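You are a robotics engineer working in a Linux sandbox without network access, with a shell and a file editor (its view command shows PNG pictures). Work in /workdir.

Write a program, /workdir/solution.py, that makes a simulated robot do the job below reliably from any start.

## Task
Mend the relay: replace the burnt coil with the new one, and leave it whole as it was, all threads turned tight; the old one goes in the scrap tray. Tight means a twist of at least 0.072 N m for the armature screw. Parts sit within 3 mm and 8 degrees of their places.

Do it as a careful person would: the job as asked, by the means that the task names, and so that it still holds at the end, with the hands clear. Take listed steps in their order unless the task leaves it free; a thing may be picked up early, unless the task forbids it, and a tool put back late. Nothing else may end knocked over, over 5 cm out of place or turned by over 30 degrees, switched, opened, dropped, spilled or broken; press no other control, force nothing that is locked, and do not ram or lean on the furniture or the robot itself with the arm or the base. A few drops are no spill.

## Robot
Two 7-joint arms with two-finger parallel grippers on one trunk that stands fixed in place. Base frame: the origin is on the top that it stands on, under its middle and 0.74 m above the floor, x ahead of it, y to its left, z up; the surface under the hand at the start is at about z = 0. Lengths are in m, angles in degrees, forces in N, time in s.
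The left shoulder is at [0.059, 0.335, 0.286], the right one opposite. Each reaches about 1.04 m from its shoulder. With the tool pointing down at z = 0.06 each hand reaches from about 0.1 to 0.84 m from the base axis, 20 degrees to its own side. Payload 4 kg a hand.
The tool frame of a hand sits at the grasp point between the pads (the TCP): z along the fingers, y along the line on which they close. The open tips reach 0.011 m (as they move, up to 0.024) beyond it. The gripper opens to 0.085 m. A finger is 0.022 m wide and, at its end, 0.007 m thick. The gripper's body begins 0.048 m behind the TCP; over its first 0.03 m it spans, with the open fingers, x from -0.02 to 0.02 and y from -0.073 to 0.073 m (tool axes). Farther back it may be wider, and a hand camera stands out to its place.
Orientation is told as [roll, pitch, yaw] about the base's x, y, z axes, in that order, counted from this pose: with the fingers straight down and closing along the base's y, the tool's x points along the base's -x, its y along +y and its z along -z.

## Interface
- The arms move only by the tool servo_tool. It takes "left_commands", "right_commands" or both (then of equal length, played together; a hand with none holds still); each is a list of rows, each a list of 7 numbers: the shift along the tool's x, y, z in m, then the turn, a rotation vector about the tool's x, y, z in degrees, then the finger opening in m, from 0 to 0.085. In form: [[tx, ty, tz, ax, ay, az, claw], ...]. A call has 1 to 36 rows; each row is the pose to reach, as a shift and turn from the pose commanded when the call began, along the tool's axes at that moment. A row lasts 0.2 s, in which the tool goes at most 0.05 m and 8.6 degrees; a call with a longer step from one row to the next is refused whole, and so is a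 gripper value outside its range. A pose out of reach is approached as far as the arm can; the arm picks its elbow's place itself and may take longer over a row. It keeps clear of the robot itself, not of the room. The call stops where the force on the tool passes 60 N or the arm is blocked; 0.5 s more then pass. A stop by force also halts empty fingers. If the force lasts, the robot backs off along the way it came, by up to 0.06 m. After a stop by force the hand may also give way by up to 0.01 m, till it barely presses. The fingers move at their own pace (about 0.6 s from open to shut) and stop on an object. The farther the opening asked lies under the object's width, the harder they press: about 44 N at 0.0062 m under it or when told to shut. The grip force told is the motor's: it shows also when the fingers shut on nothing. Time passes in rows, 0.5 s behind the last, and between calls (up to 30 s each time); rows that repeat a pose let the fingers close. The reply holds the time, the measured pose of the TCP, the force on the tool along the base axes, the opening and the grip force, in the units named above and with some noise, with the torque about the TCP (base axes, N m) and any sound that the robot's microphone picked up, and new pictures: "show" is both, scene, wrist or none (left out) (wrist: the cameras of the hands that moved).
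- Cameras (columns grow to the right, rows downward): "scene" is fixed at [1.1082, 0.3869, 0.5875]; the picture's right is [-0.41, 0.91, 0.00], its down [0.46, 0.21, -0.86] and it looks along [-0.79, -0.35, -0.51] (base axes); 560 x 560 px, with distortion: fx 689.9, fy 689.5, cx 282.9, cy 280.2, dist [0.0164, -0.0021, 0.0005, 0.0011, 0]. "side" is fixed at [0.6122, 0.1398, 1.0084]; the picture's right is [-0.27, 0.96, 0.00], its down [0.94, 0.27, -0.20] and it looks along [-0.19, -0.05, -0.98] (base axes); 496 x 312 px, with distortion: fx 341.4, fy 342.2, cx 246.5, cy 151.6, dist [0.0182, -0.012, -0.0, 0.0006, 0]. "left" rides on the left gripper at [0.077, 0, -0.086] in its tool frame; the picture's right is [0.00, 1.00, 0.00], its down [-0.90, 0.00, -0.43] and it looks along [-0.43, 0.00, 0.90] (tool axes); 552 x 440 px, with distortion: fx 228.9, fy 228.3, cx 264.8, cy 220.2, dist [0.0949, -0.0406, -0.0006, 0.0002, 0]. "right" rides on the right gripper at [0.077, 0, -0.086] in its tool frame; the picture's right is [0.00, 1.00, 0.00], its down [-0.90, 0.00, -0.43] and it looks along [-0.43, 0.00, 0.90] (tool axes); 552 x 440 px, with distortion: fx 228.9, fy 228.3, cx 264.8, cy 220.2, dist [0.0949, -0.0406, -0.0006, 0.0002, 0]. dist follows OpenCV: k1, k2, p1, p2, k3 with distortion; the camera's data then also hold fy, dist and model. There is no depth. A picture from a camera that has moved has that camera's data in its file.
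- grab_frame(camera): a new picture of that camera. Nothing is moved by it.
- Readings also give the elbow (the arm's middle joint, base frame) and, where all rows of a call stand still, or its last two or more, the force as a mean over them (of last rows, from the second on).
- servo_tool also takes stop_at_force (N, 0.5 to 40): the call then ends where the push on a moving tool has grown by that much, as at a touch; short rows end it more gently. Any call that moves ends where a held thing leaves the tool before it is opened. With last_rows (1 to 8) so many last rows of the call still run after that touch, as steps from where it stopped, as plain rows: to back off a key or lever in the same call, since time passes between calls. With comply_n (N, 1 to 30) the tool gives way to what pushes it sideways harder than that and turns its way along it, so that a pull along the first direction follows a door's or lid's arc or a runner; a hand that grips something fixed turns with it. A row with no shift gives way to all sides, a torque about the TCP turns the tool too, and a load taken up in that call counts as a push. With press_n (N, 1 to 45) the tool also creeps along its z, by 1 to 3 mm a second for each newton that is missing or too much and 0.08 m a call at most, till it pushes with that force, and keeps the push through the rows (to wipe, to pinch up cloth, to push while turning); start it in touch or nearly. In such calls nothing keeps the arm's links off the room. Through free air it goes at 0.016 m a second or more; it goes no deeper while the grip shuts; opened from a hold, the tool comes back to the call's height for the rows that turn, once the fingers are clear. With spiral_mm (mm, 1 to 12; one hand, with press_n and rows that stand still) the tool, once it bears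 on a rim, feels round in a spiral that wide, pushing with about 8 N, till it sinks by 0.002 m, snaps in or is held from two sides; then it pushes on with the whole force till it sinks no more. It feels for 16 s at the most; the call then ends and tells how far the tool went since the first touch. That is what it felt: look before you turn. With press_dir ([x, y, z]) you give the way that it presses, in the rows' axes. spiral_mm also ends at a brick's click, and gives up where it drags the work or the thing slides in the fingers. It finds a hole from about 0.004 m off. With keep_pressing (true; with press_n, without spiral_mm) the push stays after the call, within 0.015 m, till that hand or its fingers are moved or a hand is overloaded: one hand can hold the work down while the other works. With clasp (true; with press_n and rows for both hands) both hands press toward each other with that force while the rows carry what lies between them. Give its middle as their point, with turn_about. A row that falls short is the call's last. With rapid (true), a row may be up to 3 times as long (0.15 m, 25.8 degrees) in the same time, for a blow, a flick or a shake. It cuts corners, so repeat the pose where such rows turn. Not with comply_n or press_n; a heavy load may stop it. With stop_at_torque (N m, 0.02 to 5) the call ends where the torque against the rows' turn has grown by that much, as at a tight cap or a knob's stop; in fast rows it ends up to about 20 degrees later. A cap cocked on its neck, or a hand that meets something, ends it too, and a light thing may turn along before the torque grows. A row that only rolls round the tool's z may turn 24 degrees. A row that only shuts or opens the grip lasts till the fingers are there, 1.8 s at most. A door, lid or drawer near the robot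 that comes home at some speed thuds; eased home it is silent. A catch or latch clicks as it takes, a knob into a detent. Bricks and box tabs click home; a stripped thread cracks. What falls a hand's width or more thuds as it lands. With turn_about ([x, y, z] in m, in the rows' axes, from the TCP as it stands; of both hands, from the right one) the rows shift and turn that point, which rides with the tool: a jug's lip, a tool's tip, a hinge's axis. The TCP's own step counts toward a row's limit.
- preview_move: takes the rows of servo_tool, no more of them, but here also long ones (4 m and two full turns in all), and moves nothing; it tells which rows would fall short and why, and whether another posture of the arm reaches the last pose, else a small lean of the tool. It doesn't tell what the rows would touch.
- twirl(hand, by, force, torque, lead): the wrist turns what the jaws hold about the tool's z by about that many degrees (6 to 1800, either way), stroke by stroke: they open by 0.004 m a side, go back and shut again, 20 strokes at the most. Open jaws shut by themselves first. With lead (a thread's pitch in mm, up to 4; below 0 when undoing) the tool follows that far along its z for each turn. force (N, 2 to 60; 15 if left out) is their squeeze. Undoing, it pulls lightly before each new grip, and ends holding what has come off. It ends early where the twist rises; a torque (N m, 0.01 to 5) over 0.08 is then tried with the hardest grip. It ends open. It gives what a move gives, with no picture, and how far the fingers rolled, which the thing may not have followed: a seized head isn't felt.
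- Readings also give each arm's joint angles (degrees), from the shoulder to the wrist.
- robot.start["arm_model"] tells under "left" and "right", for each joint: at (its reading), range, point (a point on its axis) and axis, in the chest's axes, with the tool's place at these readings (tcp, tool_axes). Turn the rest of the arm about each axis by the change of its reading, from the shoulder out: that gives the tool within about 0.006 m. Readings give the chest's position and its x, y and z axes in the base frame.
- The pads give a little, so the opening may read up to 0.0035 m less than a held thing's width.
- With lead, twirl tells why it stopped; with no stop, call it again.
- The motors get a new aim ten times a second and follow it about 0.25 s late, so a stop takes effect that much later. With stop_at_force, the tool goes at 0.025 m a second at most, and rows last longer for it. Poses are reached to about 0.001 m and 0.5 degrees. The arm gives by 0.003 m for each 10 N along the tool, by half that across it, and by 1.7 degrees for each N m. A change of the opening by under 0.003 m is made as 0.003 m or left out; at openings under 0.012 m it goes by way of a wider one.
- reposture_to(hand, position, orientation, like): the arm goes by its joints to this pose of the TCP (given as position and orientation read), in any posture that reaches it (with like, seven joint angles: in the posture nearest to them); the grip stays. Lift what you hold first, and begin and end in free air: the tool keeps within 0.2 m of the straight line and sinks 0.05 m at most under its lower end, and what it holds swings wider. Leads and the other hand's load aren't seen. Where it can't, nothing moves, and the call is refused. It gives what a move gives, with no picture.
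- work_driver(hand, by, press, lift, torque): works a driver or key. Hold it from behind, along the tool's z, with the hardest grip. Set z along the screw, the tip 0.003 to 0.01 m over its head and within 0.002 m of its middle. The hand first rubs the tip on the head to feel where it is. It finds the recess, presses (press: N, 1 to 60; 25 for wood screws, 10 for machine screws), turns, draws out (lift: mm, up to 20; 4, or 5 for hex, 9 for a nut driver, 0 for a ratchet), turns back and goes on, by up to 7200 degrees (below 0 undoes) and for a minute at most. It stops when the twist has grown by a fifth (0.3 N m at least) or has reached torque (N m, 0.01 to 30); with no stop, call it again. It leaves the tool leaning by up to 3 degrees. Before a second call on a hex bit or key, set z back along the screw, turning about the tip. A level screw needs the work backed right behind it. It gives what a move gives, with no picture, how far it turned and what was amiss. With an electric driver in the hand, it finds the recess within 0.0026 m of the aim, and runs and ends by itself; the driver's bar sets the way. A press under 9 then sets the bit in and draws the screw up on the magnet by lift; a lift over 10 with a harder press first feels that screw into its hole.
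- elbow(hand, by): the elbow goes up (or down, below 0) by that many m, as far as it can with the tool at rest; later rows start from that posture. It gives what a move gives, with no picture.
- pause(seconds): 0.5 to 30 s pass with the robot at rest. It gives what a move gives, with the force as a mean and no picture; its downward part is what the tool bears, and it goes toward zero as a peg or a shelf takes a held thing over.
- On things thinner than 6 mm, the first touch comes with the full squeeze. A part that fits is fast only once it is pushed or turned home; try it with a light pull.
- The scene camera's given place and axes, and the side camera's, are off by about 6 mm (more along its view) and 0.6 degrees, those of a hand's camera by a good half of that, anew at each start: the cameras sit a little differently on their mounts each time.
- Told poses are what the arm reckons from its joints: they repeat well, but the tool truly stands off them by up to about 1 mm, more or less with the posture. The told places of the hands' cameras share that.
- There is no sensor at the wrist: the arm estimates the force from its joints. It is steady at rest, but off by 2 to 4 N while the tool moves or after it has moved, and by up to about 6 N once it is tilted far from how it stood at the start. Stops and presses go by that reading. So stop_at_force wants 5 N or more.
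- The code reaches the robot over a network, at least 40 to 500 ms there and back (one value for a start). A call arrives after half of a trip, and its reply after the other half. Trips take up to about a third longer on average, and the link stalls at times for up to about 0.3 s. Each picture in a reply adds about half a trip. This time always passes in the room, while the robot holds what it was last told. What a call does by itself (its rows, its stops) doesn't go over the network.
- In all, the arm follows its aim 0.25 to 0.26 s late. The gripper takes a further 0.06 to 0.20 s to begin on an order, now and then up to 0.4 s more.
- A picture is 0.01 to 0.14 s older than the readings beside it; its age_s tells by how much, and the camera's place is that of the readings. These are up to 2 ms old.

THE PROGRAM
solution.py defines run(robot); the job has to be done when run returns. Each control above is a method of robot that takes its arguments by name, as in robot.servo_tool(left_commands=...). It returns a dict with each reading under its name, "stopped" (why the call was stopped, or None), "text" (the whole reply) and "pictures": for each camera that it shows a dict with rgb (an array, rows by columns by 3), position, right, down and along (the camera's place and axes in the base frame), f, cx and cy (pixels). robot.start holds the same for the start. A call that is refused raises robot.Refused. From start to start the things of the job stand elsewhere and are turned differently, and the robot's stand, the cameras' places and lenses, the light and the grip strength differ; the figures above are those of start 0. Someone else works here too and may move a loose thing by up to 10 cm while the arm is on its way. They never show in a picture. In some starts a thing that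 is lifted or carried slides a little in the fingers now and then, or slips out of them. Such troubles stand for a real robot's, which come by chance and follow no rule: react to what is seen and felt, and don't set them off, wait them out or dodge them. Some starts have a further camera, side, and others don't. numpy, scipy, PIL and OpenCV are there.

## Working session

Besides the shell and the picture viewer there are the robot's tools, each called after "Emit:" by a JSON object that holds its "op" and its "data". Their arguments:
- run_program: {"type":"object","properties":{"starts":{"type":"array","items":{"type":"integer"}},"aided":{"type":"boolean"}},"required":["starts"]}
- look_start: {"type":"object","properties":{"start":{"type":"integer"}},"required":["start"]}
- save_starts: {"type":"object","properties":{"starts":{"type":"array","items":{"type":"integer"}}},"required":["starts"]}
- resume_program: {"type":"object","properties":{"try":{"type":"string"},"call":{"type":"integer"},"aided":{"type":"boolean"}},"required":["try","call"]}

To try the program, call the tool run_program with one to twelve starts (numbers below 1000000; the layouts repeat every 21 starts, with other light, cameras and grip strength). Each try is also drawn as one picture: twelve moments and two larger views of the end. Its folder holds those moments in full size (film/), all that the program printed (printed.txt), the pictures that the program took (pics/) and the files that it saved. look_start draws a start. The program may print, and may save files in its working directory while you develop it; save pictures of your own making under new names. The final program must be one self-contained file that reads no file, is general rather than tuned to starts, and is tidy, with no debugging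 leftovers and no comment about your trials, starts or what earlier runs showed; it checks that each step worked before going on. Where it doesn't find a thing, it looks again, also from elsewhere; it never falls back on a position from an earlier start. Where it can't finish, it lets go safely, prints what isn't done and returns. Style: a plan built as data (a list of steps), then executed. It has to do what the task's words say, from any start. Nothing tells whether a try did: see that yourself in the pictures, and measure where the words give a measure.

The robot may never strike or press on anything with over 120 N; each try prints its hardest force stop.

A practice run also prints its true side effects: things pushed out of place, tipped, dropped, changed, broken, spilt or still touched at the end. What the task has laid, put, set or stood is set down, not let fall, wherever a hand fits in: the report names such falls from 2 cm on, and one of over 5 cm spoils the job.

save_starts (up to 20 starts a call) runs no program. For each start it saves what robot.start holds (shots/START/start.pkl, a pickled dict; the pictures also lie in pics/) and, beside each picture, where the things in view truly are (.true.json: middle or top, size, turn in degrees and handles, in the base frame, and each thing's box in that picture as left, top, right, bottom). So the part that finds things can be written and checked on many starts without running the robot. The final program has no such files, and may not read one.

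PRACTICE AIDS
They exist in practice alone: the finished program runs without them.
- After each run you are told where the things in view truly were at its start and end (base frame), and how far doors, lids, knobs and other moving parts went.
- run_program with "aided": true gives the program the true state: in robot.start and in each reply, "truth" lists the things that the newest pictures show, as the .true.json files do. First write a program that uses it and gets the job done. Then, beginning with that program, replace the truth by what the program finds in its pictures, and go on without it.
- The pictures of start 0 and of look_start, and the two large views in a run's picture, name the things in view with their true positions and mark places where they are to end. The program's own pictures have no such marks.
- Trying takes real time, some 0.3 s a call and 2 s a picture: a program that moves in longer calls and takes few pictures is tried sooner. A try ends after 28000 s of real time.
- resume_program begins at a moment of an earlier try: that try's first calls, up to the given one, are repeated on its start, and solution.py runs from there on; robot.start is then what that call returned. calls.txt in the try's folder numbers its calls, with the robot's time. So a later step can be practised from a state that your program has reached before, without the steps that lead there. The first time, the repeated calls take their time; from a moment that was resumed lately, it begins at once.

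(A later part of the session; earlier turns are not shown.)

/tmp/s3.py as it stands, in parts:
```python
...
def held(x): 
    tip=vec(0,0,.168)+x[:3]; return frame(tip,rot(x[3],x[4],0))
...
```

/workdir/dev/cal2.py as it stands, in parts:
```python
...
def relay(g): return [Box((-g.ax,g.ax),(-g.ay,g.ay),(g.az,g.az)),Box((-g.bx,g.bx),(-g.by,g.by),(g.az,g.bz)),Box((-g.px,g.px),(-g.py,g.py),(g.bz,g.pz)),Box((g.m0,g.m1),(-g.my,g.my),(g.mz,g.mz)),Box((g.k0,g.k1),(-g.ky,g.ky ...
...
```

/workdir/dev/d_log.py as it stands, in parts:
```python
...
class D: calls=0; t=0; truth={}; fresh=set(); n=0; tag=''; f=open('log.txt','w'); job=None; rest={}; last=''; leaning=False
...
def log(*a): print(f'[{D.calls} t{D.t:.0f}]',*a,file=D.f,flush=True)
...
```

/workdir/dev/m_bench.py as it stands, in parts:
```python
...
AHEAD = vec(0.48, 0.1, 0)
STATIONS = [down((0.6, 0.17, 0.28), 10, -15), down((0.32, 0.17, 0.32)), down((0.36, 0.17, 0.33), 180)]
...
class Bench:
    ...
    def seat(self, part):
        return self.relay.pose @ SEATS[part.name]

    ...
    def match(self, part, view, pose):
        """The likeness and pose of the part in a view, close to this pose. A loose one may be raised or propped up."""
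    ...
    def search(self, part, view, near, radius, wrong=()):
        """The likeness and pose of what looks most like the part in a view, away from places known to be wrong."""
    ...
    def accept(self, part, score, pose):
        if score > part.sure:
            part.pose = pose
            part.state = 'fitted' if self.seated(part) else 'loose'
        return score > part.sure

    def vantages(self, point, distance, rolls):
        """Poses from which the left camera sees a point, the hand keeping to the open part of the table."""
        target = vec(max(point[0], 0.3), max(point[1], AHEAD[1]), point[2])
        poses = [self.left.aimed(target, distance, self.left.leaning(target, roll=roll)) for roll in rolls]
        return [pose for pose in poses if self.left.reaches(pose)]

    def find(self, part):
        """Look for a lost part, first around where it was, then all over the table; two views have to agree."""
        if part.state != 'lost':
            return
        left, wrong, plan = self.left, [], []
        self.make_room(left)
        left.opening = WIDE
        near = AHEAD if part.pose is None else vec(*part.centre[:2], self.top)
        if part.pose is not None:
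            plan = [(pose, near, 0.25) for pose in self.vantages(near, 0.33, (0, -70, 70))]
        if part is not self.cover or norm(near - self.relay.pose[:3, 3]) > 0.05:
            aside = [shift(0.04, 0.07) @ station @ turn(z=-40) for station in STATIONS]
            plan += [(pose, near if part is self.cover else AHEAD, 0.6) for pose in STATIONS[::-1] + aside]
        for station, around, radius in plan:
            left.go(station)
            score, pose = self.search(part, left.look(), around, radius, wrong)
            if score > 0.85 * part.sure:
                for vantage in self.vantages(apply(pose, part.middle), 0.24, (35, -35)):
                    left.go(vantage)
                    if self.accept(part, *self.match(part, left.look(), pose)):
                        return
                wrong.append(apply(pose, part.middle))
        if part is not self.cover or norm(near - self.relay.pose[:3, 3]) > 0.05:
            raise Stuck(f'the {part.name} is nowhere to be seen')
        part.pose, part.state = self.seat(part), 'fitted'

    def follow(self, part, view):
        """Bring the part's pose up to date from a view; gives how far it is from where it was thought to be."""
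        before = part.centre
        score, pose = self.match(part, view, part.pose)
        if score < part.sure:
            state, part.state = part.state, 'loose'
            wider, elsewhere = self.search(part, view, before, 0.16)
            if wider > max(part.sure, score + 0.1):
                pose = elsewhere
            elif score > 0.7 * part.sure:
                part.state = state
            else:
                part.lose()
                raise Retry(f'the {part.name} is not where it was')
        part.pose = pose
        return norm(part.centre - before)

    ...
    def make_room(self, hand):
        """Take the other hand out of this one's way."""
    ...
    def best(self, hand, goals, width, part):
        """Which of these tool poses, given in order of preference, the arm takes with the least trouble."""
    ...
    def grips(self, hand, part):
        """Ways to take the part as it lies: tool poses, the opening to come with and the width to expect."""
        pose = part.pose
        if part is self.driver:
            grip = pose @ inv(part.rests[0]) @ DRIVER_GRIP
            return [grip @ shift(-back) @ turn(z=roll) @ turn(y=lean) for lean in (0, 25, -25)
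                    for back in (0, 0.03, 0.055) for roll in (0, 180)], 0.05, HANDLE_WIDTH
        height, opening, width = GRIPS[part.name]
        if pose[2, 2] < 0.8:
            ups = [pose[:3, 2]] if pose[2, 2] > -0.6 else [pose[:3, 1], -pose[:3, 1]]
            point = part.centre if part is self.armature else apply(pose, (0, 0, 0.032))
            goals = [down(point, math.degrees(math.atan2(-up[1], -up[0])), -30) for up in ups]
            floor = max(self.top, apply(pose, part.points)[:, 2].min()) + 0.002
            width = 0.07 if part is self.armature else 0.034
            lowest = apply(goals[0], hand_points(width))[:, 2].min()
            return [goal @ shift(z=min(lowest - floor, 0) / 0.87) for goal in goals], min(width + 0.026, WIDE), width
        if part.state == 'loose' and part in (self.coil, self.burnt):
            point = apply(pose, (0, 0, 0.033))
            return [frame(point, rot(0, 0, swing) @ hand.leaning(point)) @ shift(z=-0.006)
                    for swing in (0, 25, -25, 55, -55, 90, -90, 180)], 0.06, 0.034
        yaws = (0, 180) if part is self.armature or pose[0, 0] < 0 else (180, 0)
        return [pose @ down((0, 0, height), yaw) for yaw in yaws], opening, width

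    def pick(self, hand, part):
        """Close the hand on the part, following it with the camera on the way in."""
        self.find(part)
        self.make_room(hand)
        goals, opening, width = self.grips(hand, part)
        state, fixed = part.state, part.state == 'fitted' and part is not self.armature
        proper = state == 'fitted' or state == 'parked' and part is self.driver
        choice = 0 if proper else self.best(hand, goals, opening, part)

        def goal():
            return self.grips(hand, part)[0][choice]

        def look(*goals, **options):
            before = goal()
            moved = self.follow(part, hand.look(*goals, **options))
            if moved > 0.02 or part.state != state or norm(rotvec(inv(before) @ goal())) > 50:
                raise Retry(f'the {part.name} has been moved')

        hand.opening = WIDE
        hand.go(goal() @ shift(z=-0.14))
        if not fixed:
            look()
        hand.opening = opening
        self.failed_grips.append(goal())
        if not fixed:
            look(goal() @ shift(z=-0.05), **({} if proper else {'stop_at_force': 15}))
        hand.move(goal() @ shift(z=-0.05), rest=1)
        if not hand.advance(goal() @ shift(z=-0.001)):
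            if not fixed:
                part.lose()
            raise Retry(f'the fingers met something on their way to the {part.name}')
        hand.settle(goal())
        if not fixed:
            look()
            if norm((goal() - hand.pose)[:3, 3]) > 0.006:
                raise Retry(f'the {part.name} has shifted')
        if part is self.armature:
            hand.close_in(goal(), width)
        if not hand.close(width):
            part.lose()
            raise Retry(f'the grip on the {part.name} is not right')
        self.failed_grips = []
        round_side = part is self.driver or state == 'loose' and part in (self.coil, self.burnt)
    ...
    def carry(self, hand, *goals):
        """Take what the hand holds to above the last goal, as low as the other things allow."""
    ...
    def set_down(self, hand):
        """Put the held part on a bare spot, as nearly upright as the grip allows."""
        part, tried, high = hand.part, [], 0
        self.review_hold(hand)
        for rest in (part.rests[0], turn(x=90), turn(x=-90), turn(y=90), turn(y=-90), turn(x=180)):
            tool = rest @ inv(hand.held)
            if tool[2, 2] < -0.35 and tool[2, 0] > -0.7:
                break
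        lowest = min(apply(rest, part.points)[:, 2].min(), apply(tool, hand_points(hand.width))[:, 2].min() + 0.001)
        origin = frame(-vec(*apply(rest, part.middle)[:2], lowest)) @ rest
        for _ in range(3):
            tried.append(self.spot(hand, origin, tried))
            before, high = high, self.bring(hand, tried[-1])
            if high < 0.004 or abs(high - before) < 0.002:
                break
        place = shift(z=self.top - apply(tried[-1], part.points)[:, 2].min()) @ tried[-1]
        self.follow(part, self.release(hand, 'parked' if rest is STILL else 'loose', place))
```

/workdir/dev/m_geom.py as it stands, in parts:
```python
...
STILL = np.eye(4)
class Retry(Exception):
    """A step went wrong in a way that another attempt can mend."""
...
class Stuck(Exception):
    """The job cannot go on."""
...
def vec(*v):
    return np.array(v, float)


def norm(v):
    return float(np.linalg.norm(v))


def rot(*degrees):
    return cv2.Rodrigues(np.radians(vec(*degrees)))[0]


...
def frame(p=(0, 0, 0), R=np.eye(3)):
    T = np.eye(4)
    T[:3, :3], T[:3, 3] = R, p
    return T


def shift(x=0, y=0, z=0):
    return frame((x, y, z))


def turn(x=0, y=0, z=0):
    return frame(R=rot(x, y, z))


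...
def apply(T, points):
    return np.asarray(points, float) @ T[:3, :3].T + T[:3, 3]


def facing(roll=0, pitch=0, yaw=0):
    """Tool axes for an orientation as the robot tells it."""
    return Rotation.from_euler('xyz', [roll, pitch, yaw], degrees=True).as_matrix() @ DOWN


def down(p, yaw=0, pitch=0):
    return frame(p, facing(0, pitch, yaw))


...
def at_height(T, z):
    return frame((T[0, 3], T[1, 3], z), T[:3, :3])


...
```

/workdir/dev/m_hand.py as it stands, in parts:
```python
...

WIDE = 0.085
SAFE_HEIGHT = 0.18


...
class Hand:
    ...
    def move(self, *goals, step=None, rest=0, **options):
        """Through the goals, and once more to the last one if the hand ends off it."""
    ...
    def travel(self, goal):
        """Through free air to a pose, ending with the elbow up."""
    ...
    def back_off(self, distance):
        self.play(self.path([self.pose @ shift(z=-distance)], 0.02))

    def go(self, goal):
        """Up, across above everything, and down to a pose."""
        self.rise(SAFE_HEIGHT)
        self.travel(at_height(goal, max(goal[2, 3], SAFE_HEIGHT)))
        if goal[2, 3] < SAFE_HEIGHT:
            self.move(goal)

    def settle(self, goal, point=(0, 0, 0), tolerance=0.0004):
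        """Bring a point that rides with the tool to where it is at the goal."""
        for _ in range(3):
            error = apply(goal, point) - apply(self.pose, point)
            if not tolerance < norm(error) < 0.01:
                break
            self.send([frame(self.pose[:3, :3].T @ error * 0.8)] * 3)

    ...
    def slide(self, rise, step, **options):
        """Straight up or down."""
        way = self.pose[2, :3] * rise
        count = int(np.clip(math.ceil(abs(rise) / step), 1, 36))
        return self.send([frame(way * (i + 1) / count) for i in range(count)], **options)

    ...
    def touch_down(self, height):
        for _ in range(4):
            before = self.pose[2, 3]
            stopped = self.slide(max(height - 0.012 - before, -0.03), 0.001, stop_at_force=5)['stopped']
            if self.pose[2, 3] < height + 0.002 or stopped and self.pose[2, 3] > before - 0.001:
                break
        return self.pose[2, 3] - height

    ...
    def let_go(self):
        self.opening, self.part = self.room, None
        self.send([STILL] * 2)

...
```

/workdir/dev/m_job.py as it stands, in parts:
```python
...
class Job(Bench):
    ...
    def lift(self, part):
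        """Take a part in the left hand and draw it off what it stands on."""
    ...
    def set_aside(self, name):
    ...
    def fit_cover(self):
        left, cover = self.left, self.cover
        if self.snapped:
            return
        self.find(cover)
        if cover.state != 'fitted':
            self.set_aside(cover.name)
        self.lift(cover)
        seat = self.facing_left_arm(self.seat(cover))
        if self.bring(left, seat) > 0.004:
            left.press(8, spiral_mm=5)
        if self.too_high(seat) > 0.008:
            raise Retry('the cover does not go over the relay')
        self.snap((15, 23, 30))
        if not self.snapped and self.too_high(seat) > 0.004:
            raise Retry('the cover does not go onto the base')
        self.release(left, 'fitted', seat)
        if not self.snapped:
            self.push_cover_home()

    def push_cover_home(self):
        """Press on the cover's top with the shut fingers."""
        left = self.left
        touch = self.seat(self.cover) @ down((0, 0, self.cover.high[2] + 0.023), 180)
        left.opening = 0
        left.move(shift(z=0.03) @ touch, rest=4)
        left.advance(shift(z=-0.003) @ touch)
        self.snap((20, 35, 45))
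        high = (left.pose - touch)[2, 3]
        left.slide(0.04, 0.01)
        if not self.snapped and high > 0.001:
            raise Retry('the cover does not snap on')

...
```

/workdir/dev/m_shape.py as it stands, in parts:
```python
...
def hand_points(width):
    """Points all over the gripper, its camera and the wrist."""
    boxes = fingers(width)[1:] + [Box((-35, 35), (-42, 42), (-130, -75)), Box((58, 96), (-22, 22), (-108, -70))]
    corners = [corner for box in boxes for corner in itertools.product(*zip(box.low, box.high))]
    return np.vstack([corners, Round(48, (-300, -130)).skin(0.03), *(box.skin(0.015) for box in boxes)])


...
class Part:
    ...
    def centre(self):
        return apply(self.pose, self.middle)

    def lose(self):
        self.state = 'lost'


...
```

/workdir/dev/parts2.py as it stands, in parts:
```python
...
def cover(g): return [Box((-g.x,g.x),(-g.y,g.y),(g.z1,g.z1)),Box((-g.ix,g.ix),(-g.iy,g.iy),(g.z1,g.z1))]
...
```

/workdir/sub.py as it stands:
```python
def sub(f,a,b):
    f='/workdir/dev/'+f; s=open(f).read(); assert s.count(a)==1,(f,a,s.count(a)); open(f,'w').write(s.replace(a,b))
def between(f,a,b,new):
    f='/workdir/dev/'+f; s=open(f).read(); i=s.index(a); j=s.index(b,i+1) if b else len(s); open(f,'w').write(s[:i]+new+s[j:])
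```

```bash
cd /workdir && cat > /tmp/e1.py <<'EOF'
from sub import *
# find: feel whether the cover is still on the relay, else search everywhere
between('m_bench.py', "        left, wrong, plan = self.left, [], []\n", "    def follow(self, part, view):", '''        left, wrong, plan = self.left, [], []
        self.make_room(left)
        near = AHEAD if part.pose is None else vec(*part.centre[:2], self.top)
        if part is self.cover and norm(near - self.relay.pose[:3, 3]) < 0.05:
            high = self.feel_cover(self.seat(part), 0.09)
            if high > -0.005:
                part.pose, part.state = shift(z=high) @ self.seat(part), 'fitted'
                return
        left.opening = WIDE
        if part.pose is not None:
            plan = [(pose, near, 0.25) for pose in self.vantages(near, 0.33, (0, -70, 70))]
        aside = [shift(0.04, 0.07) @ station @ turn(z=-40) for station in STATIONS]
        plan += [(pose, near if part.clear else AHEAD, 0.6) for pose in STATIONS[::-1] + aside]
        for station, around, radius in plan:
            left.go(station)
            score, pose = self.search(part, left.look(), around, radius, wrong)
            if score > 0.85 * part.sure:
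                for vantage in self.vantages(apply(pose, part.middle), 0.24, (35, -35)):
                    left.go(vantage)
                    if self.accept(part, *self.match(part, left.look(), pose)):
                        return
                wrong.append(apply(pose, part.middle))
        raise Stuck(f'the {part.name} is nowhere to be seen')

    def feel_cover(self, pose, leeway):
        """How much higher than the top of a cover at this pose the shut fingers meet something."""
        left = self.left
        touches = [pose @ down((-0.02, 0, self.cover.high[2] + SHUT_TIPS), yaw) for yaw in (180, 0)]
        touch = touches[self.best(left, touches, 0, self.cover)]
        left.opening = 0
        left.go(shift(z=leeway + 0.02) @ touch)
        left.move(shift(z=leeway) @ touch, rest=3)
        high = left.touch_down(touch[2, 3])
        left.slide(leeway - high, 0.01)
        left.opening = WIDE
        return high

''')
sub('m_hand.py', "WIDE = 0.085\n", "WIDE = 0.085\nSHUT_TIPS = 0.023\n")
sub('m_job.py', "self.cover.high[2] + 0.023", "self.cover.high[2] + SHUT_TIPS")
between('m_bench.py', "        if pose[2, 2] < 0.8:\n", "        if part.state == 'loose' and part in (self.coil, self.burnt):", '''        if pose[2, 2] < 0.8:
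            return self.righting_grips(part)
''')
sub('m_bench.py', "    def pick(self, hand, part):\n", '''    def righting_grips(self, part):
        """Grips on a fallen part, the hand leaning toward the side that is to be up after a quarter turn."""
        x, y, z = part.pose[:3, :3].T
        if part is self.cover:
            size = part.high - part.low
            ups, width = ([z, -z], size[1]) if abs(x[2]) > 0.7 else ([x, -x], size[1 if z[2] < -0.7 else 2])
            corners = [np.round(part.pose[:3, :3].T @ (up + (0, 0, 1))) for up in ups]
            points = [apply(part.pose, part.middle + corner * (size / 2 - 0.014)) for corner in corners]
        else:
            ups, width = [z] if z[2] > -0.6 else [y, -y], 0.07 if part is self.armature else 0.034
            points = [part.centre if part is self.armature else apply(part.pose, (0, 0, 0.032))] * 2
        goals = [down(point, math.degrees(math.atan2(-up[1], -up[0])), -30) for point, up in zip(points, ups)]
        floor = max(self.top, apply(part.pose, part.points)[:, 2].min()) + 0.002
        lowest = apply(goals[0], hand_points(width))[:, 2].min()
        return [goal @ shift(z=min(lowest - floor, 0) / 0.87) for goal in goals], min(width + 0.028, WIDE), width

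    def pick(self, hand, part):
''')
sub('m_bench.py', '''        if not fixed:
            look()
        hand.opening = opening
''', '''        if not fixed:
            look()
        if not fixed and part is self.cover and part.pose[2, 2] > 0.8:
            hollow = self.feel_cover(part.pose, 0.015) < -0.005
            look(goal() @ shift(z=-0.14))
            if hollow:
                part.pose = part.pose @ shift(z=part.high[2]) @ turn(x=180)
                raise Retry('the cover stands with its open side up')
        hand.opening = opening
''')
sub('m_bench.py', '''        hand.settle(goal())
        if not fixed:
            look()
''', '''        hand.settle(goal())
        if not fixed and not part.clear:
            look()
''')
sub('m_bench.py', "(part.rests[0], turn(x=90), turn(x=-90), turn(y=90), turn(y=-90), turn(x=180))", "(part.rests[0], turn(y=90), turn(y=-90), turn(x=90), turn(x=-90), turn(x=180))")
sub('m_bench.py', "'parked' if rest is STILL else 'loose', place))", "'parked' if rest is STILL or part is self.cover else 'loose', place))")
sub('m_job.py', '''        self.find(cover)
        if cover.state != 'fitted':
            self.set_aside(cover.name)
        self.lift(cover)
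''', '''        self.lift(cover)
        if abs(left.held[2, 2]) < 0.95 or left.held[2, 2] > 0:
            raise Retry('the cover has to be stood up first')
''')
sub('m_job.py', "if abs(left.held[2, 2]) < 0.95 or left.held[2, 2] > 0:", "if left.held[2, 2] > -0.95:")
EOF
./py /tmp/e1.py && ./mk; cat dev/d_resume.py; cat dev/x_tmp.py | head -30; ./lg 035/42 590 620 | cut -c1-200
```

```text
1909 solution.py
import base64,zlib
def restore(robot):
    model,st,ov=pickle.loads(zlib.decompress(base64.b64decode(BLOB)))
    pic=dict(position=[0,0,0],right=[1,0,0],down=[0,1,0],along=[0,0,1])
    class R:
        start=dict(robot.start,**model,pictures=dict(left=pic,right=pic)); Refused=robot.Refused
        def __getattr__(s,k): return getattr(robot,k)
    j=REAL_JOB(R()); vars(j).update(st['job'])
    for k,(a,b) in st['parts'].items(): j.parts[k].state,j.parts[k].pose=a,b
    for k,h in st['hands'].items(): vars(getattr(j,k)).update(h,part=h['part'] and j.parts[h['part']])
    now=j.link.readings
    for p,last in ov:
        j.link.readings=last; j.overviews.append(View(dict(p,rgb=cv2.imdecode(p['rgb'],1)),j.left))
    j.link.readings=now
    return j
REAL_JOB,real_run=Job,run
def carry_on(job,index):
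    """the rest of the plan with this job"""
    global Job,PLAN
    class J(REAL_JOB):
        def __new__(c,robot): return job
    Job=J; PLAN=PLAN[index:]; real_run(job.link.robot)
def run(robot):
    job=restore(robot); go(job); print('calls',D.calls,'time',D.t)
HELD=np.array([[-1.0, -3.5848590328294623e-09, 0.0, -0.0008277837440867778], [-3.58485903405454e-09, 1.0, 0.0, -2.150915420432724e-11], [0.0, 0.0, -1.0, 0.025778739235919633], [0.0, 0.0, 0.0, 1.0]])
MODEL=np.array([[7.269999980926514, 7.289999961853027, 7.320000171661377, 7.349999904632568, 7.389999866485596, 7.420000076293945, 7.460000038146973, 7.5, 7.550000190734863, 7.670000076293945, 7.78000020980835, 7.909999847412109, 8.020000457763672, 8.130000114440918, 8.140000343322754, 8.140000343322754, 8.149999618530273, 8.15999984741211, 8.170000076293945, 8.260000228881836, 8.350000381469727, 8.470000267028809, 8.5600004196167, 8.649999618530273, 8.739999771118164, 8.829999923706055, 8.90999984741211, 8.989999771118164, 9.069999694824219, 9.170000076293945, 9.260000228881836, 9.350000381469727, 9.4399995803833, 9.529999732971191, 9.569999694824219, 9.569999694824219, 9.569999694824219, 9.5600004196167, 9.609999656677246, 9.59000015258789, 9.5600004196167, 9.529999732971191, 9.5, 9.470000267028809, 9.460000038146973, 9.510000228881836, 9.5600004196167, 9.609999656677246, 9.65999984741211, 9.710000038146973, 9.630000114440918, 9.5600004196167, 9.479999542236328, 9.399999618530273, 9.319999694824219, 9.279999732971191, 9.199999809265137, 9.119999885559082, 9.039999961853027, 8.960000038146973, 8.880000114440918, 8.800000190734863, 8.720000267028809, 8.640000343322754, 8.5600004196167, 8.489999771118164, 8.449999809265137, 8.420000076293945, 8.380000114440918, 8.350000381469727, 8.319999694824219, 8.430000305175781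, 8.539999961853027, 8.640000343322754, 8.75, 8.859999656677246, 8.930000305175781, 8.970000267028809, 9.010000228881836, 9.0600004196167, 9.100000381469727, 9.130000114440918, 9.130000114440918, 9.130000114440918, 9.130000114440918, 9.130000114440918, 9.130000114440918, 9.149999618530273, 9.15999984741211, 9.180000305175781, 9.199999809265137], [7.190000057220459, 7.199999809265137, 7.21999979019165, 7.239999771118164, 7.28000020980835, 7.320000171661377, 7.360000133514404, 7.400000095367432, 7.449999809265137, 7.590000152587891, 7.730000019073486, 7.900000095367432, 8.039999961853027, 8.1899995803833, 8.1899995803833, 8.199999809265137, 8.210000038146973, 8.220000267028809, 8.229999542236328, 8.34000015258789, 8.4399995803833, 8.569999694824219, 8.680000305175781, 8.789999961853027, 8.880000114440918, 8.979999542236328, 9.09000015258789, 9.180000305175781, 9.260000228881836, 9.380000114440918, 9.479999542236328, 9.579999923706055, 9.680000305175781, 9.779999732971191, 9.84000015258789, 9.850000381469727, 9.859999656677246, 9.869999885559082, 9.880000114440918, 9.869999885559082, 9.829999923706055, 9.789999961853027, 9.760000228881836, 9.720000267028809, 9.739999771118164, 9.800000190734863, 9.850000381469727, 9.899999618530273, 9.960000038146973, 10.010000228881836, 9.920000076293945, 9.829999923706055, 9.739999771118164, 9.640000343322754, 9.550000190734863, 9.449999809265137, 9.350000381469727, 9.25, 9.140000343322754, 9.039999961853027, 8.930000305175781, 8.829999923706055, 8.720000267028809, 8.609999656677246, 8.5, 8.390000343322754, 8.350000381469727, 8.300000190734863, 8.25, 8.210000038146973, 8.15999984741211, 8.289999961853027, 8.420000076293945, 8.550000190734863, 8.680000305175781, 8.8100004196167, 8.890000343322754, 8.9399995803833, 8.989999771118164, 9.050000190734863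, 9.100000381469727, 9.140000343322754, 9.140000343322754, 9.140000343322754, 9.140000343322754, 9.140000343322754, 9.130000114440918, 9.149999618530273, 9.170000076293945, 9.180000305175781, 9.199999809265137], [7.110000133514404, 7.119999885559082, 7.130000114440918, 7.150000095367432, 7.190000057220459, 7.25, 7.300000190734863, 7.349999904632568, 7.420000076293945, 7.590000152587891, 7.75, 7.940000057220459, 8.100000381469727, 8.279999732971191, 8.289999961853027, 8.3100004196167, 8.319999694824219, 8.329999923706055, 8.34000015258789, 8.460000038146973, 8.579999923706055, 8.720000267028809, 8.84000015258789, 8.960000038146973, 9.039999961853027, 9.130000114440918, 9.210000038146973, 9.289999961853027, 9.369999885559082, 9.489999771118164, 9.59000015258789, 9.710000038146973, 9.819999694824219, 9.920000076293945, 10.0, 10.029999732971191, 10.050000190734863, 10.079999923706055, 10.109999656677246, 10.109999656677246, 10.069999694824219, 10.029999732971191, 9.989999771118164, 9.960000038146973, 9.930000305175781, 10.0, 10.050000190734863, 10.100000381469727, 10.15999984741211, 10.210000038146973, 10.15999984741211, 10.069999694824219, 9.979999542236328, 9.880000114440918, 9.800000190734863, 9.699999809265137, 9.609999656677246, 9.510000228881836, 9.40999984741211, 9.3100004196167, 9.199999809265137, 9.09000015258789, 8.970000267028809, 8.850000381469727, 8.729999542236328, 8.609999656677246, 8.529999732971191, 8.449999809265137, 8.369999885559082, 8.3100004196167, 8.229999542236328, 8.319999694824219, 8.40999984741211, 8.5, 8.59000015258789, 8.680000305175781, 8.760000228881836, 8.829999923706055, 8.899999618530273, 8.970000267028809, 9.039999961853027, 9.100000381469727, 9.109999656677246, 9.119999885559082, 9.130000114440918, 9.140000343322754, 9.15999984741211, 9.170000076293945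, 9.180000305175781, 9.199999809265137, 9.210000038146973], [7.039999961853027, 7.050000190734863, 7.059999942779541, 7.079999923706055, 7.170000076293945, 7.269999980926514, 7.349999904632568, 7.429999828338623, 7.539999961853027, 7.710000038146973, 7.880000114440918, 8.069999694824219, 8.239999771118164, 8.40999984741211, 8.430000305175781, 8.4399995803833, 8.460000038146973, 8.479999542236328, 8.529999732971191, 8.649999618530273, 8.760000228881836, 8.899999618530273, 9.020000457763672, 9.130000114440918, 9.199999809265137, 9.270000457763672, 9.319999694824219, 9.380000114440918, 9.4399995803833, 9.550000190734863, 9.649999618530273, 9.760000228881836, 9.869999885559082, 9.979999542236328, 10.0600004196167, 10.109999656677246, 10.15999984741211, 10.229999542236328, 10.279999732971191, 10.300000190734863, 10.260000228881836, 10.229999542236328, 10.1899995803833, 10.15999984741211, 10.140000343322754, 10.199999809265137, 10.25, 10.3100004196167, 10.359999656677246, 10.420000076293945, 10.34000015258789, 10.260000228881836, 10.1899995803833, 10.09000015258789, 10.020000457763672, 9.930000305175781, 9.850000381469727, 9.8100004196167, 9.739999771118164, 9.65999984741211, 9.5600004196167, 9.430000305175781, 9.3100004196167, 9.1899995803833, 9.0600004196167, 8.920000076293945, 8.800000190734863, 8.680000305175781, 8.5600004196167, 8.4399995803833, 8.319999694824219, 8.359999656677246, 8.40999984741211, 8.460000038146973, 8.510000228881836, 8.5600004196167, 8.640000343322754, 8.720000267028809, 8.800000190734863, 8.890000343322754, 8.979999542236328, 9.050000190734863, 9.069999694824219, 9.100000381469727, 9.130000114440918, 9.149999618530273, 9.180000305175781, 9.1899995803833, 9.199999809265137, 9.199999809265137, 9.210000038146973], [6.96999979019165, 6.989999771118164, 7.0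, 7.019999980926514, 7.139999866485596, 7.28000020980835, 7.400000095367432, 7.519999980926514, 7.659999847412109, 7.840000152587891, 8.010000228881836, 8.210000038146973, 8.380000114440918, 8.550000190734863, 8.579999923706055, 8.609999656677246, 8.630000114440918, 8.65999984741211, 8.6899995803833, 8.8100004196167, 8.920000076293945, 9.050000190734863, 9.170000076293945, 9.3100004196167, 9.359999656677246, 9.399999618530273, 9.430000305175781, 9.470000267028809, 9.5, 9.600000381469727, 9.710000038146973, 9.819999694824219, 9.930000305175781, 10.039999961853027, 10.140000343322754, 10.210000038146973, 10.279999732971191, 10.359999656677246, 10.430000305175781, 10.460000038146973, 10.430000305175781, 10.390000343322754, 10.359999656677246, 10.329999923706055, 10.34000015258789, 10.399999618530273, 10.460000038146973, 10.510000228881836, 10.569999694824219, 10.630000114440918, 10.5600004196167, 10.489999771118164, 10.420000076293945, 10.34000015258789, 10.270000457763672, 10.199999809265137, 10.140000343322754, 10.079999923706055, 10.010000228881836, 9.949999809265137, 9.859999656677246, 9.729999542236328, 9.600000381469727, 9.470000267028809, 9.350000381469727, 9.229999542236328, 9.069999694824219, 8.90999984741211, 8.75, 8.579999923706055, 8.420000076293945, 8.420000076293945, 8.420000076293945, 8.420000076293945, 8.420000076293945, 8.420000076293945, 8.489999771118164, 8.600000381469727, 8.710000038146973, 8.819999694824219, 8.920000076293945, 9.010000228881836, 9.050000190734863, 9.079999923706055, 9.119999885559082, 9.15999984741211, 9.199999809265137, 9.210000038146973, 9.210000038146973, 9.220000267028809, 9.220000267028809], [6.900000095367432, 6.909999847412109, 6.929999828338623, 6.96999979019165, 7.119999885559082, 7.289999961853027, 7.440000057220459, 7.630000114440918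, 7.789999961853027, 7.960000038146973, 8.140000343322754, 8.34000015258789, 8.520000457763672, 8.699999809265137, 8.739999771118164, 8.770000457763672, 8.800000190734863, 8.850000381469727, 8.880000114440918, 8.989999771118164, 9.100000381469727, 9.239999771118164, 9.350000381469727, 9.460000038146973, 9.489999771118164, 9.510000228881836, 9.529999732971191, 9.539999961853027, 9.5600004196167, 9.65999984741211, 9.770000457763672, 9.880000114440918, 9.989999771118164, 10.119999885559082, 10.220000267028809, 10.3100004196167, 10.40999984741211, 10.5, 10.600000381469727, 10.649999618530273, 10.619999885559082, 10.59000015258789, 10.5600004196167, 10.529999732971191, 10.510000228881836, 10.579999923706055, 10.630000114440918, 10.6899995803833, 10.75, 10.800000190734863, 10.739999771118164, 10.710000038146973, 10.640000343322754, 10.579999923706055, 10.520000457763672, 10.470000267028809, 10.430000305175781, 10.380000114440918, 10.34000015258789, 10.289999961853027, 10.210000038146973, 10.069999694824219, 9.9399995803833, 9.8100004196167, 9.65999984741211, 9.5, 9.300000190734863, 9.100000381469727, 8.90999984741211, 8.710000038146973, 8.510000228881836, 8.470000267028809, 8.430000305175781, 8.390000343322754, 8.329999923706055, 8.279999732971191, 8.350000381469727, 8.479999542236328, 8.609999656677246, 8.729999542236328, 8.859999656677246, 8.960000038146973, 9.010000228881836, 9.069999694824219, 9.119999885559082, 9.170000076293945, 9.220000267028809, 9.220000267028809, 9.220000267028809, 9.220000267028809, 9.229999542236328], [6.820000171661377, 6.840000152587891, 6.860000133514404, 6.909999847412109, 7.090000152587891, 7.309999942779541, 7.489999771118164, 7.710000038146973, 7.889999866485596, 8.069999694824219, 8.279999732971191, 8.460000038146973, 8.640000343322754, 8.84000015258789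, 8.890000343322754, 8.930000305175781, 8.979999542236328, 9.029999732971191, 9.069999694824219, 9.180000305175781, 9.289999961853027, 9.420000076293945, 9.529999732971191, 9.640000343322754, 9.649999618530273, 9.640000343322754, 9.640000343322754, 9.630000114440918, 9.619999885559082, 9.710000038146973, 9.819999694824219, 9.930000305175781, 10.039999961853027, 10.170000076293945, 10.279999732971191, 10.399999618530273, 10.529999732971191, 10.649999618530273, 10.770000457763672, 10.829999923706055, 10.8100004196167, 10.779999732971191, 10.75, 10.729999542236328, 10.710000038146973, 10.779999732971191, 10.84000015258789, 10.899999618530273, 10.949999809265137, 11.010000228881836, 10.960000038146973, 10.90999984741211, 10.84000015258789, 10.789999961853027, 10.739999771118164, 10.710000038146973, 10.680000305175781, 10.649999618530273, 10.619999885559082, 10.640000343322754, 10.5600004196167, 10.420000076293945, 10.279999732971191, 10.149999618530273, 9.989999771118164, 9.8100004196167, 9.569999694824219, 9.329999923706055, 9.09000015258789, 8.850000381469727, 8.609999656677246, 8.520000457763672, 8.430000305175781, 8.350000381469727, 8.260000228881836, 8.170000076293945, 8.229999542236328, 8.369999885559082, 8.520000457763672, 8.65999984741211, 8.800000190734863, 8.920000076293945, 8.979999542236328, 9.050000190734863, 9.100000381469727, 9.170000076293945, 9.229999542236328, 9.229999542236328, 9.229999542236328, 9.229999542236328, 9.229999542236328], [6.840000152587891, 6.889999866485596, 6.949999809265137, 7.019999980926514, 7.239999771118164, 7.429999828338623, 7.619999885559082, 7.840000152587891, 8.029999732971191, 8.1899995803833, 8.390000343322754, 8.5600004196167, 8.720000267028809, 8.890000343322754, 8.9399995803833, 8.989999771118164, 9.039999961853027, 9.09000015258789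, 9.140000343322754, 9.229999542236328, 9.329999923706055, 9.430000305175781, 9.529999732971191, 9.619999885559082, 9.649999618530273, 9.65999984741211, 9.670000076293945, 9.680000305175781, 9.6899995803833, 9.800000190734863, 9.920000076293945, 10.029999732971191, 10.149999618530273, 10.289999961853027, 10.40999984741211, 10.520000457763672, 10.630000114440918, 10.75, 10.859999656677246, 10.920000076293945, 10.880000114440918, 10.84000015258789, 10.800000190734863, 10.770000457763672, 10.75, 10.8100004196167, 10.869999885559082, 10.920000076293945, 10.979999542236328, 11.029999732971191, 10.989999771118164, 10.949999809265137, 10.899999618530273, 10.859999656677246, 10.819999694824219, 10.800000190734863, 10.779999732971191, 10.760000228881836, 10.75, 10.729999542236328, 10.649999618530273, 10.529999732971191, 10.399999618530273, 10.279999732971191, 10.130000114440918, 9.970000267028809, 9.75, 9.520000457763672, 9.300000190734863, 9.109999656677246, 8.890000343322754, 8.779999732971191, 8.670000076293945, 8.5600004196167, 8.449999809265137, 8.34000015258789, 8.359999656677246, 8.449999809265137, 8.529999732971191, 8.619999885559082, 8.710000038146973, 8.789999961853027, 8.869999885559082, 8.9399995803833, 9.020000457763672, 9.100000381469727, 9.180000305175781, 9.1899995803833, 9.199999809265137, 9.210000038146973, 9.220000267028809], [6.929999828338623, 7.03000020980835, 7.150000095367432, 7.260000228881836, 7.460000038146973, 7.630000114440918, 7.809999942779541, 8.010000228881836, 8.180< truncated 129673 characters >36, 9.989999771118164, 9.970000267028809, 9.949999809265137, 9.930000305175781, 9.880000114440918, 9.819999694824219, 9.770000457763672, 9.720000267028809, 9.670000076293945, 9.649999618530273, 9.619999885559082, 9.609999656677246, 9.600000381469727, 9.59000015258789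, 9.59000015258789, 9.59000015258789, 9.579999923706055, 9.579999923706055, 9.579999923706055, 9.609999656677246, 9.630000114440918, 9.65999984741211, 9.6899995803833, 9.729999542236328, 9.760000228881836, 9.800000190734863, 9.84000015258789, 9.880000114440918, 9.920000076293945, 9.989999771118164, 10.029999732971191, 10.069999694824219, 10.100000381469727, 10.140000343322754, 10.170000076293945, 10.149999618530273, 10.09000015258789, 10.039999961853027, 9.979999542236328, 9.930000305175781, 9.890000343322754, 9.869999885559082, 9.819999694824219, 9.770000457763672, 9.729999542236328, 9.6899995803833, 9.649999618530273, 9.630000114440918, 9.579999923706055, 9.539999961853027, 9.510000228881836, 9.5, 9.489999771118164, 9.479999542236328, 9.470000267028809, 9.449999809265137, 9.4399995803833, 9.420000076293945, 9.399999618530273, 9.390000343322754, 9.359999656677246, 9.380000114440918, 9.399999618530273, 9.420000076293945, 9.449999809265137, 9.470000267028809, 9.479999542236328, 9.479999542236328, 9.489999771118164, 9.489999771118164, 9.5, 9.5, 9.510000228881836, 9.520000457763672, 9.520000457763672, 9.529999732971191], [9.890000343322754, 9.899999618530273, 9.90999984741211, 9.90999984741211, 9.90999984741211, 9.899999618530273, 9.899999618530273, 9.899999618530273, 9.90999984741211, 9.930000305175781, 9.970000267028809, 10.0, 10.020000457763672, 10.039999961853027, 10.020000457763672, 10.0, 9.979999542236328, 9.960000038146973, 9.9399995803833, 9.90999984741211, 9.880000114440918, 9.859999656677246, 9.829999923706055, 9.800000190734863, 9.770000457763672, 9.760000228881836, 9.75, 9.739999771118164, 9.729999542236328, 9.720000267028809, 9.680000305175781, 9.670000076293945, 9.649999618530273, 9.640000343322754, 9.640000343322754, 9.649999618530273, 9.65999984741211, 9.670000076293945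, 9.680000305175781, 9.699999809265137, 9.720000267028809, 9.739999771118164, 9.770000457763672, 9.789999961853027, 9.819999694824219, 9.850000381469727, 9.880000114440918, 9.90999984741211, 9.960000038146973, 9.979999542236328, 9.930000305175781, 9.880000114440918, 9.84000015258789, 9.789999961853027, 9.770000457763672, 9.739999771118164, 9.699999809265137, 9.670000076293945, 9.630000114440918, 9.600000381469727, 9.579999923706055, 9.550000190734863, 9.5, 9.470000267028809, 9.430000305175781, 9.420000076293945, 9.430000305175781, 9.420000076293945, 9.420000076293945, 9.420000076293945, 9.40999984741211, 9.40999984741211, 9.40999984741211, 9.40999984741211, 9.399999618530273, 9.399999618530273, 9.420000076293945, 9.4399995803833, 9.460000038146973, 9.479999542236328, 9.5, 9.510000228881836, 9.510000228881836, 9.520000457763672, 9.520000457763672, 9.520000457763672, 9.520000457763672, 9.529999732971191, 9.539999961853027, 9.550000190734863, 9.550000190734863], [9.899999618530273, 9.90999984741211, 9.90999984741211, 9.90999984741211, 9.90999984741211, 9.899999618530273, 9.899999618530273, 9.890000343322754, 9.899999618530273, 9.930000305175781, 9.970000267028809, 10.0, 10.029999732971191, 10.050000190734863, 10.029999732971191, 10.010000228881836, 9.989999771118164, 9.970000267028809, 9.960000038146973, 9.949999809265137, 9.949999809265137, 9.9399995803833, 9.920000076293945, 9.920000076293945, 9.90999984741211, 9.899999618530273, 9.899999618530273, 9.890000343322754, 9.859999656677246, 9.829999923706055, 9.789999961853027, 9.760000228881836, 9.729999542236328, 9.6899995803833, 9.670000076293945, 9.65999984741211, 9.649999618530273, 9.640000343322754, 9.630000114440918, 9.630000114440918, 9.640000343322754, 9.640000343322754, 9.640000343322754, 9.649999618530273, 9.649999618530273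, 9.670000076293945, 9.720000267028809, 9.739999771118164, 9.75, 9.760000228881836, 9.720000267028809, 9.680000305175781, 9.65999984741211, 9.619999885559082, 9.579999923706055, 9.5600004196167, 9.539999961853027, 9.510000228881836, 9.510000228881836, 9.489999771118164, 9.460000038146973, 9.430000305175781, 9.390000343322754, 9.359999656677246, 9.34000015258789, 9.329999923706055, 9.34000015258789, 9.350000381469727, 9.359999656677246, 9.359999656677246, 9.380000114440918, 9.390000343322754, 9.399999618530273, 9.40999984741211, 9.430000305175781, 9.4399995803833, 9.449999809265137, 9.470000267028809, 9.489999771118164, 9.510000228881836, 9.529999732971191, 9.539999961853027, 9.539999961853027, 9.539999961853027, 9.539999961853027, 9.539999961853027, 9.539999961853027, 9.550000190734863, 9.5600004196167, 9.5600004196167, 9.569999694824219], [9.930000305175781, 9.930000305175781, 9.930000305175781, 9.930000305175781, 9.920000076293945, 9.920000076293945, 9.920000076293945, 9.920000076293945, 9.920000076293945, 9.949999809265137, 9.979999542236328, 10.0, 10.029999732971191, 10.039999961853027, 10.029999732971191, 10.010000228881836, 9.989999771118164, 9.970000267028809, 9.960000038146973, 9.960000038146973, 9.970000267028809, 9.970000267028809, 9.970000267028809, 9.979999542236328, 9.970000267028809, 9.960000038146973, 9.949999809265137, 9.949999809265137, 9.9399995803833, 9.899999618530273, 9.869999885559082, 9.829999923706055, 9.770000457763672, 9.739999771118164, 9.710000038146973, 9.699999809265137, 9.680000305175781, 9.65999984741211, 9.630000114440918, 9.609999656677246, 9.600000381469727, 9.579999923706055, 9.569999694824219, 9.550000190734863, 9.539999961853027, 9.550000190734863, 9.5600004196167, 9.569999694824219, 9.579999923706055, 9.579999923706055, 9.539999961853027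, 9.5, 9.460000038146973, 9.430000305175781, 9.390000343322754, 9.380000114440918, 9.390000343322754, 9.380000114440918, 9.369999885559082, 9.359999656677246, 9.34000015258789, 9.3100004196167, 9.289999961853027, 9.260000228881836, 9.239999771118164, 9.229999542236328, 9.25, 9.270000457763672, 9.300000190734863, 9.319999694824219, 9.34000015258789, 9.369999885559082, 9.390000343322754, 9.420000076293945, 9.4399995803833, 9.470000267028809, 9.489999771118164, 9.510000228881836, 9.529999732971191, 9.550000190734863, 9.5600004196167, 9.569999694824219, 9.569999694824219, 9.569999694824219, 9.569999694824219, 9.569999694824219, 9.5600004196167, 9.569999694824219, 9.579999923706055, 9.579999923706055, 9.59000015258789], [9.960000038146973, 9.960000038146973, 9.949999809265137, 9.9399995803833, 9.9399995803833, 9.9399995803833, 9.9399995803833, 9.9399995803833, 9.9399995803833, 9.960000038146973, 9.989999771118164, 10.010000228881836, 10.029999732971191, 10.039999961853027, 10.020000457763672, 10.010000228881836, 9.989999771118164, 9.970000267028809, 9.960000038146973, 9.970000267028809, 9.979999542236328, 9.989999771118164, 10.0, 10.010000228881836, 10.0, 9.989999771118164, 9.989999771118164, 9.979999542236328, 9.970000267028809, 9.9399995803833, 9.899999618530273, 9.869999885559082, 9.829999923706055, 9.789999961853027, 9.779999732971191, 9.760000228881836, 9.739999771118164, 9.729999542236328, 9.710000038146973, 9.6899995803833, 9.670000076293945, 9.649999618530273, 9.619999885559082, 9.600000381469727, 9.59000015258789, 9.59000015258789, 9.600000381469727, 9.600000381469727, 9.600000381469727, 9.600000381469727, 9.569999694824219, 9.529999732971191, 9.489999771118164, 9.449999809265137, 9.420000076293945, 9.40999984741211, 9.399999618530273, 9.390000343322754, 9.380000114440918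, 9.369999885559082, 9.350000381469727, 9.319999694824219, 9.300000190734863, 9.270000457763672, 9.25, 9.239999771118164, 9.260000228881836, 9.289999961853027, 9.3100004196167, 9.329999923706055, 9.359999656677246, 9.380000114440918, 9.40999984741211, 9.430000305175781, 9.460000038146973, 9.489999771118164, 9.510000228881836, 9.529999732971191, 9.550000190734863, 9.569999694824219, 9.59000015258789, 9.600000381469727, 9.59000015258789, 9.59000015258789, 9.59000015258789, 9.579999923706055, 9.579999923706055, 9.59000015258789, 9.600000381469727, 9.600000381469727, 9.609999656677246], [9.989999771118164, 9.979999542236328, 9.970000267028809, 9.960000038146973, 9.960000038146973, 9.960000038146973, 9.960000038146973, 9.960000038146973, 9.960000038146973, 9.979999542236328, 9.989999771118164, 10.010000228881836, 10.020000457763672, 10.029999732971191, 10.020000457763672, 10.0, 9.979999542236328, 9.970000267028809, 9.960000038146973, 9.970000267028809, 9.989999771118164, 10.010000228881836, 10.020000457763672, 10.029999732971191, 10.029999732971191, 10.020000457763672, 10.020000457763672, 10.010000228881836, 10.010000228881836, 9.970000267028809, 9.9399995803833, 9.920000076293945, 9.880000114440918, 9.850000381469727, 9.829999923706055, 9.819999694824219, 9.8100004196167, 9.800000190734863, 9.789999961853027, 9.770000457763672, 9.729999542236328, 9.710000038146973, 9.680000305175781, 9.649999618530273, 9.630000114440918, 9.630000114440918, 9.630000114440918, 9.630000114440918, 9.630000114440918, 9.619999885559082, 9.59000015258789, 9.550000190734863, 9.520000457763672, 9.489999771118164, 9.449999809265137, 9.449999809265137, 9.4399995803833, 9.420000076293945, 9.40999984741211, 9.399999618530273, 9.390000343322754, 9.369999885559082, 9.350000381469727, 9.319999694824219, 9.300000190734863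, 9.300000190734863, 9.319999694824219, 9.350000381469727, 9.369999885559082, 9.390000343322754, 9.40999984741211, 9.430000305175781, 9.449999809265137, 9.460000038146973, 9.479999542236328, 9.5, 9.520000457763672, 9.539999961853027, 9.5600004196167, 9.579999923706055, 9.600000381469727, 9.600000381469727, 9.600000381469727, 9.600000381469727, 9.600000381469727, 9.600000381469727, 9.59000015258789, 9.600000381469727, 9.609999656677246, 9.619999885559082, 9.630000114440918]],np.float32)
def go(j):
    L,A=j.left,j.armature; L.opening,L.room=0,.045
    L.take(A,HELD); hole=apply(j.relay.pose,(-.025,0,0))
    def head(standing=False):
        v=L.look(); t=D.truth['armature screw']; near=hole+(0,0,.0885) if standing else apply(A.pose,(-.033,0,.0058))
        s,p=screw_head(v,near,MODEL); return s,p,t
    def line(tag,standing=True):
        s,p,t=head(standing); o=(p-hole)*1e3; h=(L.pose-g)[:3,3]*1e3
        log('SC',tag,f"hand {h[0]:.1f} {h[1]:.1f} {h[2]:.1f} | {s:.2f} screw {o[0]:.1f} {o[1]:.1f} {((t['centre']-hole)*1e3).round()[:2]} foot {t['foot_top_z'][0]*1e3:.0f} tilt {t['tilt']} yaw {t['yaw']:.0f}"); return t
    def rel(ways): L.send([frame(L.pose[:3,:3].T@w) for w in ways])
    seat=j.seat(A); g=seat@inv(L.held); j.carry(L,g); Z=vec(0,0,1)
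    for dx,dy in TRIALS:
        L.move(shift(z=.02)@g,shift(z=.0085)@g,step=.003,rest=1)
        for n in range(7):
            s,p,t=head(); e=(hole+(dx/1e3,dy/1e3,0)-p)*(1,1,0); e[2]=g[2,3]+.0085-L.pose[2,3]
            if norm(e[:2])<.00025 and abs(e[2])<.001: break
            rel([.8*e+Z*h*.001 for h in(3,6,6,5,4,3,2,1,0)])
        at=L.pose; L.slide(-.004,.001); d=(L.pose-at)[:2,3]*1e3; o=(p-hole)[:2]*1e3
        t=line(f"n{n} at {o[0]+d[0]:.1f} {o[1]+d[1]:.1f} drift {norm(d):.1f} tilt {t['tilt']} yaw {t['yaw']:.0f} ->")
        if norm((t['centre']-hole)[:2])>.003 and t['tilt']<20:
            for F in (6,10,15,22):
                L.press(F); t=line(f'  press {F}')
                if L.pose[2,3]<g[2,3]+.0015: break
        if t['tilt']>20:
            for _ in range(4): L.slide(.003,.001); t=line('  up',False)
            if t['tilt']>20: return
        L.slide(.016,.002)
TRIALS=[(r*a,r*b) for r in(0,.5,1.,1.5) for a,b in((1,0),(-1,0),(0,1),(0,-1),(.7,-.7),(-.7,.7))]
[590 t1416] match cover parked 133_pick 0.83 d [0.29 -0.02 0.] err [-0.4 0. -0.03] yaw 0.1 tilt 0/0
[591 t1421] match cover parked 134_pick 0.85 d [-0.39 0.38 0.] err [-0.79 0.38 -0.03] yaw 0.1 tilt 0/0
[597 t1431] match cover parked 135_pick 0.77 d [0.13 -0.2 0.] err [-0.66 0.19 -0.03] yaw 0.1 tilt 0/0
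[598 t1433] close left True 0.0551 [0.4, -3.2, -0.1] [-0.3, 0.1, -179.8] q [6. 50. 0. 80. 0. 51. -6.]
[599 t1435] INHAND relay cover left [0.57 0.48 14.3] belief [-0.49 0. 14.52] yaw 180.0 tilt 0 z 0.049
[600 t1441] SLIDE relay cover left [1.88 -7.86 38.54] belief [-0.49 0. 14.52] yaw 179.0 tilt 25 z 0.126
[601 t1443] SLIDE relay cover left [2.7 -32.04 37.72] belief [-0.49 0. 14.52] yaw 179.0 tilt 91 z 0.118
[601 t1443] STOPPED stopped in row 2 (left hand): the held thing left the tool; the commanded pose is now the measured one
[601 t1443] TROUBLE Slipped the cover slipped from the left hand ['fit_cover:1564', 'bring:1268', 'hover:1259', 'carry:1255', 'move:248', 'play:240', 'send:209', 'check_hold:204']
[601 t1443] == recover
[602 t1446] AT relay cover [0.481, 0.301, 0.038] yaw 161.0 tilt 179
[603 t1448] == fit_cover
[605 t1451] match cover lost 136_find 0.75 d [0. 0.03 0.] err [29.27 -241.24 -2.03] yaw -70.9 tilt 0/179
[605 t1451] search cover 136_find 0.75 [510.27 59.76 35.97] err [29.27 -241.24 -2.03] yaw -70.9 tilt 0/179
[608 t1460] match cover lost 137_find 0.75 d [-0.55 -2.63 0.] err [28.72 -243.87 -2.03] yaw -71.1 tilt 0/179
[611 t1471] match cover loose 138_pick 0.48 d [-8.58 10.67 0.] err [20.14 -233.2 -2.03] yaw -62.1 tilt 0/179
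[611 t1471] match cover loose 138_pick 0.78 d [-0.57 3.01 0.] err [73.84 -406.82 -2.03] yaw 22.2 tilt 0/179
[611 t1471] search cover 138_pick 0.78 [554.84 -105.82 35.97] err [73.84 -406.82 -2.03] yaw 22.2 tilt 0/179
[611 t1471] TROUBLE Retry the cover has been moved ['fit_cover:1561', 'set_aside:1401', 'lift:1380', 'pick:1216', 'look:1211']
[611 t1471] == recover
[612 t1476] == fit_cover
[614 t1482] match cover loose 139_pick 0.32 d [10.99 -5.64 0.] err [84.83 -412.46 -2.03] yaw 27.4 tilt 0/179
[614 t1482] match cover loose 139_pick 0.77 d [0.01 0. 0.] err [45.82 -271.77 -2.03] yaw -71.1 tilt 0/179
[614 t1482] search cover 139_pick 0.77 [526.82 29.23 35.97] err [45.82 -271.77 -2.03] yaw -71.1 tilt 0/179
[614 t1482] TROUBLE Retry the cover has been moved ['fit_cover:1561', 'set_aside:1401', 'lift:1380', 'pick:1216', 'look:1211']
[614 t1482] == recover
[615 t1491] == fit_cover
[617 t1497] match cover loose 140_pick 0.17 d [-0.71 11.07 0.] err [45.11 -260.7 -2.03] yaw -80.7 tilt 0/179
[617 t1497] match cover loose 140_pick 0.81 d [-0.01 0.01 0.] err [75.31 -414.31 -2.03] yaw 22.1 tilt 0/179
[617 t1497] search cover 140_pick 0.81 [556.31 -113.31 35.97] err [75.31 -414.31 -2.03] yaw 22.1 tilt 0/179
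[617 t1497] TROUBLE Retry the cover has been moved ['fit_cover:1561', 'set_aside:1401', 'lift:1380', 'pick:1216', 'look:1211']
[617 t1497] == recover
[618 t1502] == fit_cover
[620 t1508] match cover loose 141_pick 0.32 d [10.89 -6.23 0.] err [86.2 -420.54 -2.03] yaw 33.3 tilt 0/179
[620 t1508] match cover loose 141_pick 0.75 d [0.97 0.44 0.] err [46.24 -270.39 -2.03] yaw -70.9 tilt 0/179
[620 t1508] search cover 141_pick 0.75 [527.24 30.61 35.97] err [46.24 -270.39 -2.03] yaw -70.9 tilt 0/179
[620 t1508] TROUBLE Retry the cover has been moved ['fit_cover:1561', 'set_aside:1401', 'lift:1380', 'pick:1216', 'look:1211']
[620 t1508] == recover
```

```bash
cd /workdir && rm dev/x_tmp.py && cat > dev/x_cover.py <<'EOF'

# ---- development only: let the cover fall in some way, then mend that
def _drop_cover(job):
    if D.tag: return
    L,c=job.left,job.cover; job.lift(c)
    rng=np.random.default_rng(int(abs(job.relay.pose[0,3])*1e6)%9973); kind=rng.integers(3)
    x,y=job.relay.pose[:2,3]
    p=(rng.uniform(.42,.62),y+rng.uniform(.14,.22),0.075)
    job.carry(L,down(p,180))
    R=[rot(70,0,0),rot(0,-75,0),rot(-55,0,0)][kind]
    G=frame((p[0],p[1],.075 if kind<2 else .17),rot(0,0,rng.uniform(-30,30))@R@facing(0,0,180))
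    L.move(at_height(L.pose,.17)); L.travel(at_height(G,.17)); L.move(G)
    D.tag='dropped'; log('DROP',kind); L.let_go(); c.lose(); L.back_off(.1)
PLAN=[PLAN[0],('drop',_drop_cover),PLAN[1],PLAN[-2],PLAN[-1]]
EOF
./mk d_log.py x_cover.py
```

```text
2048 solution.py
```

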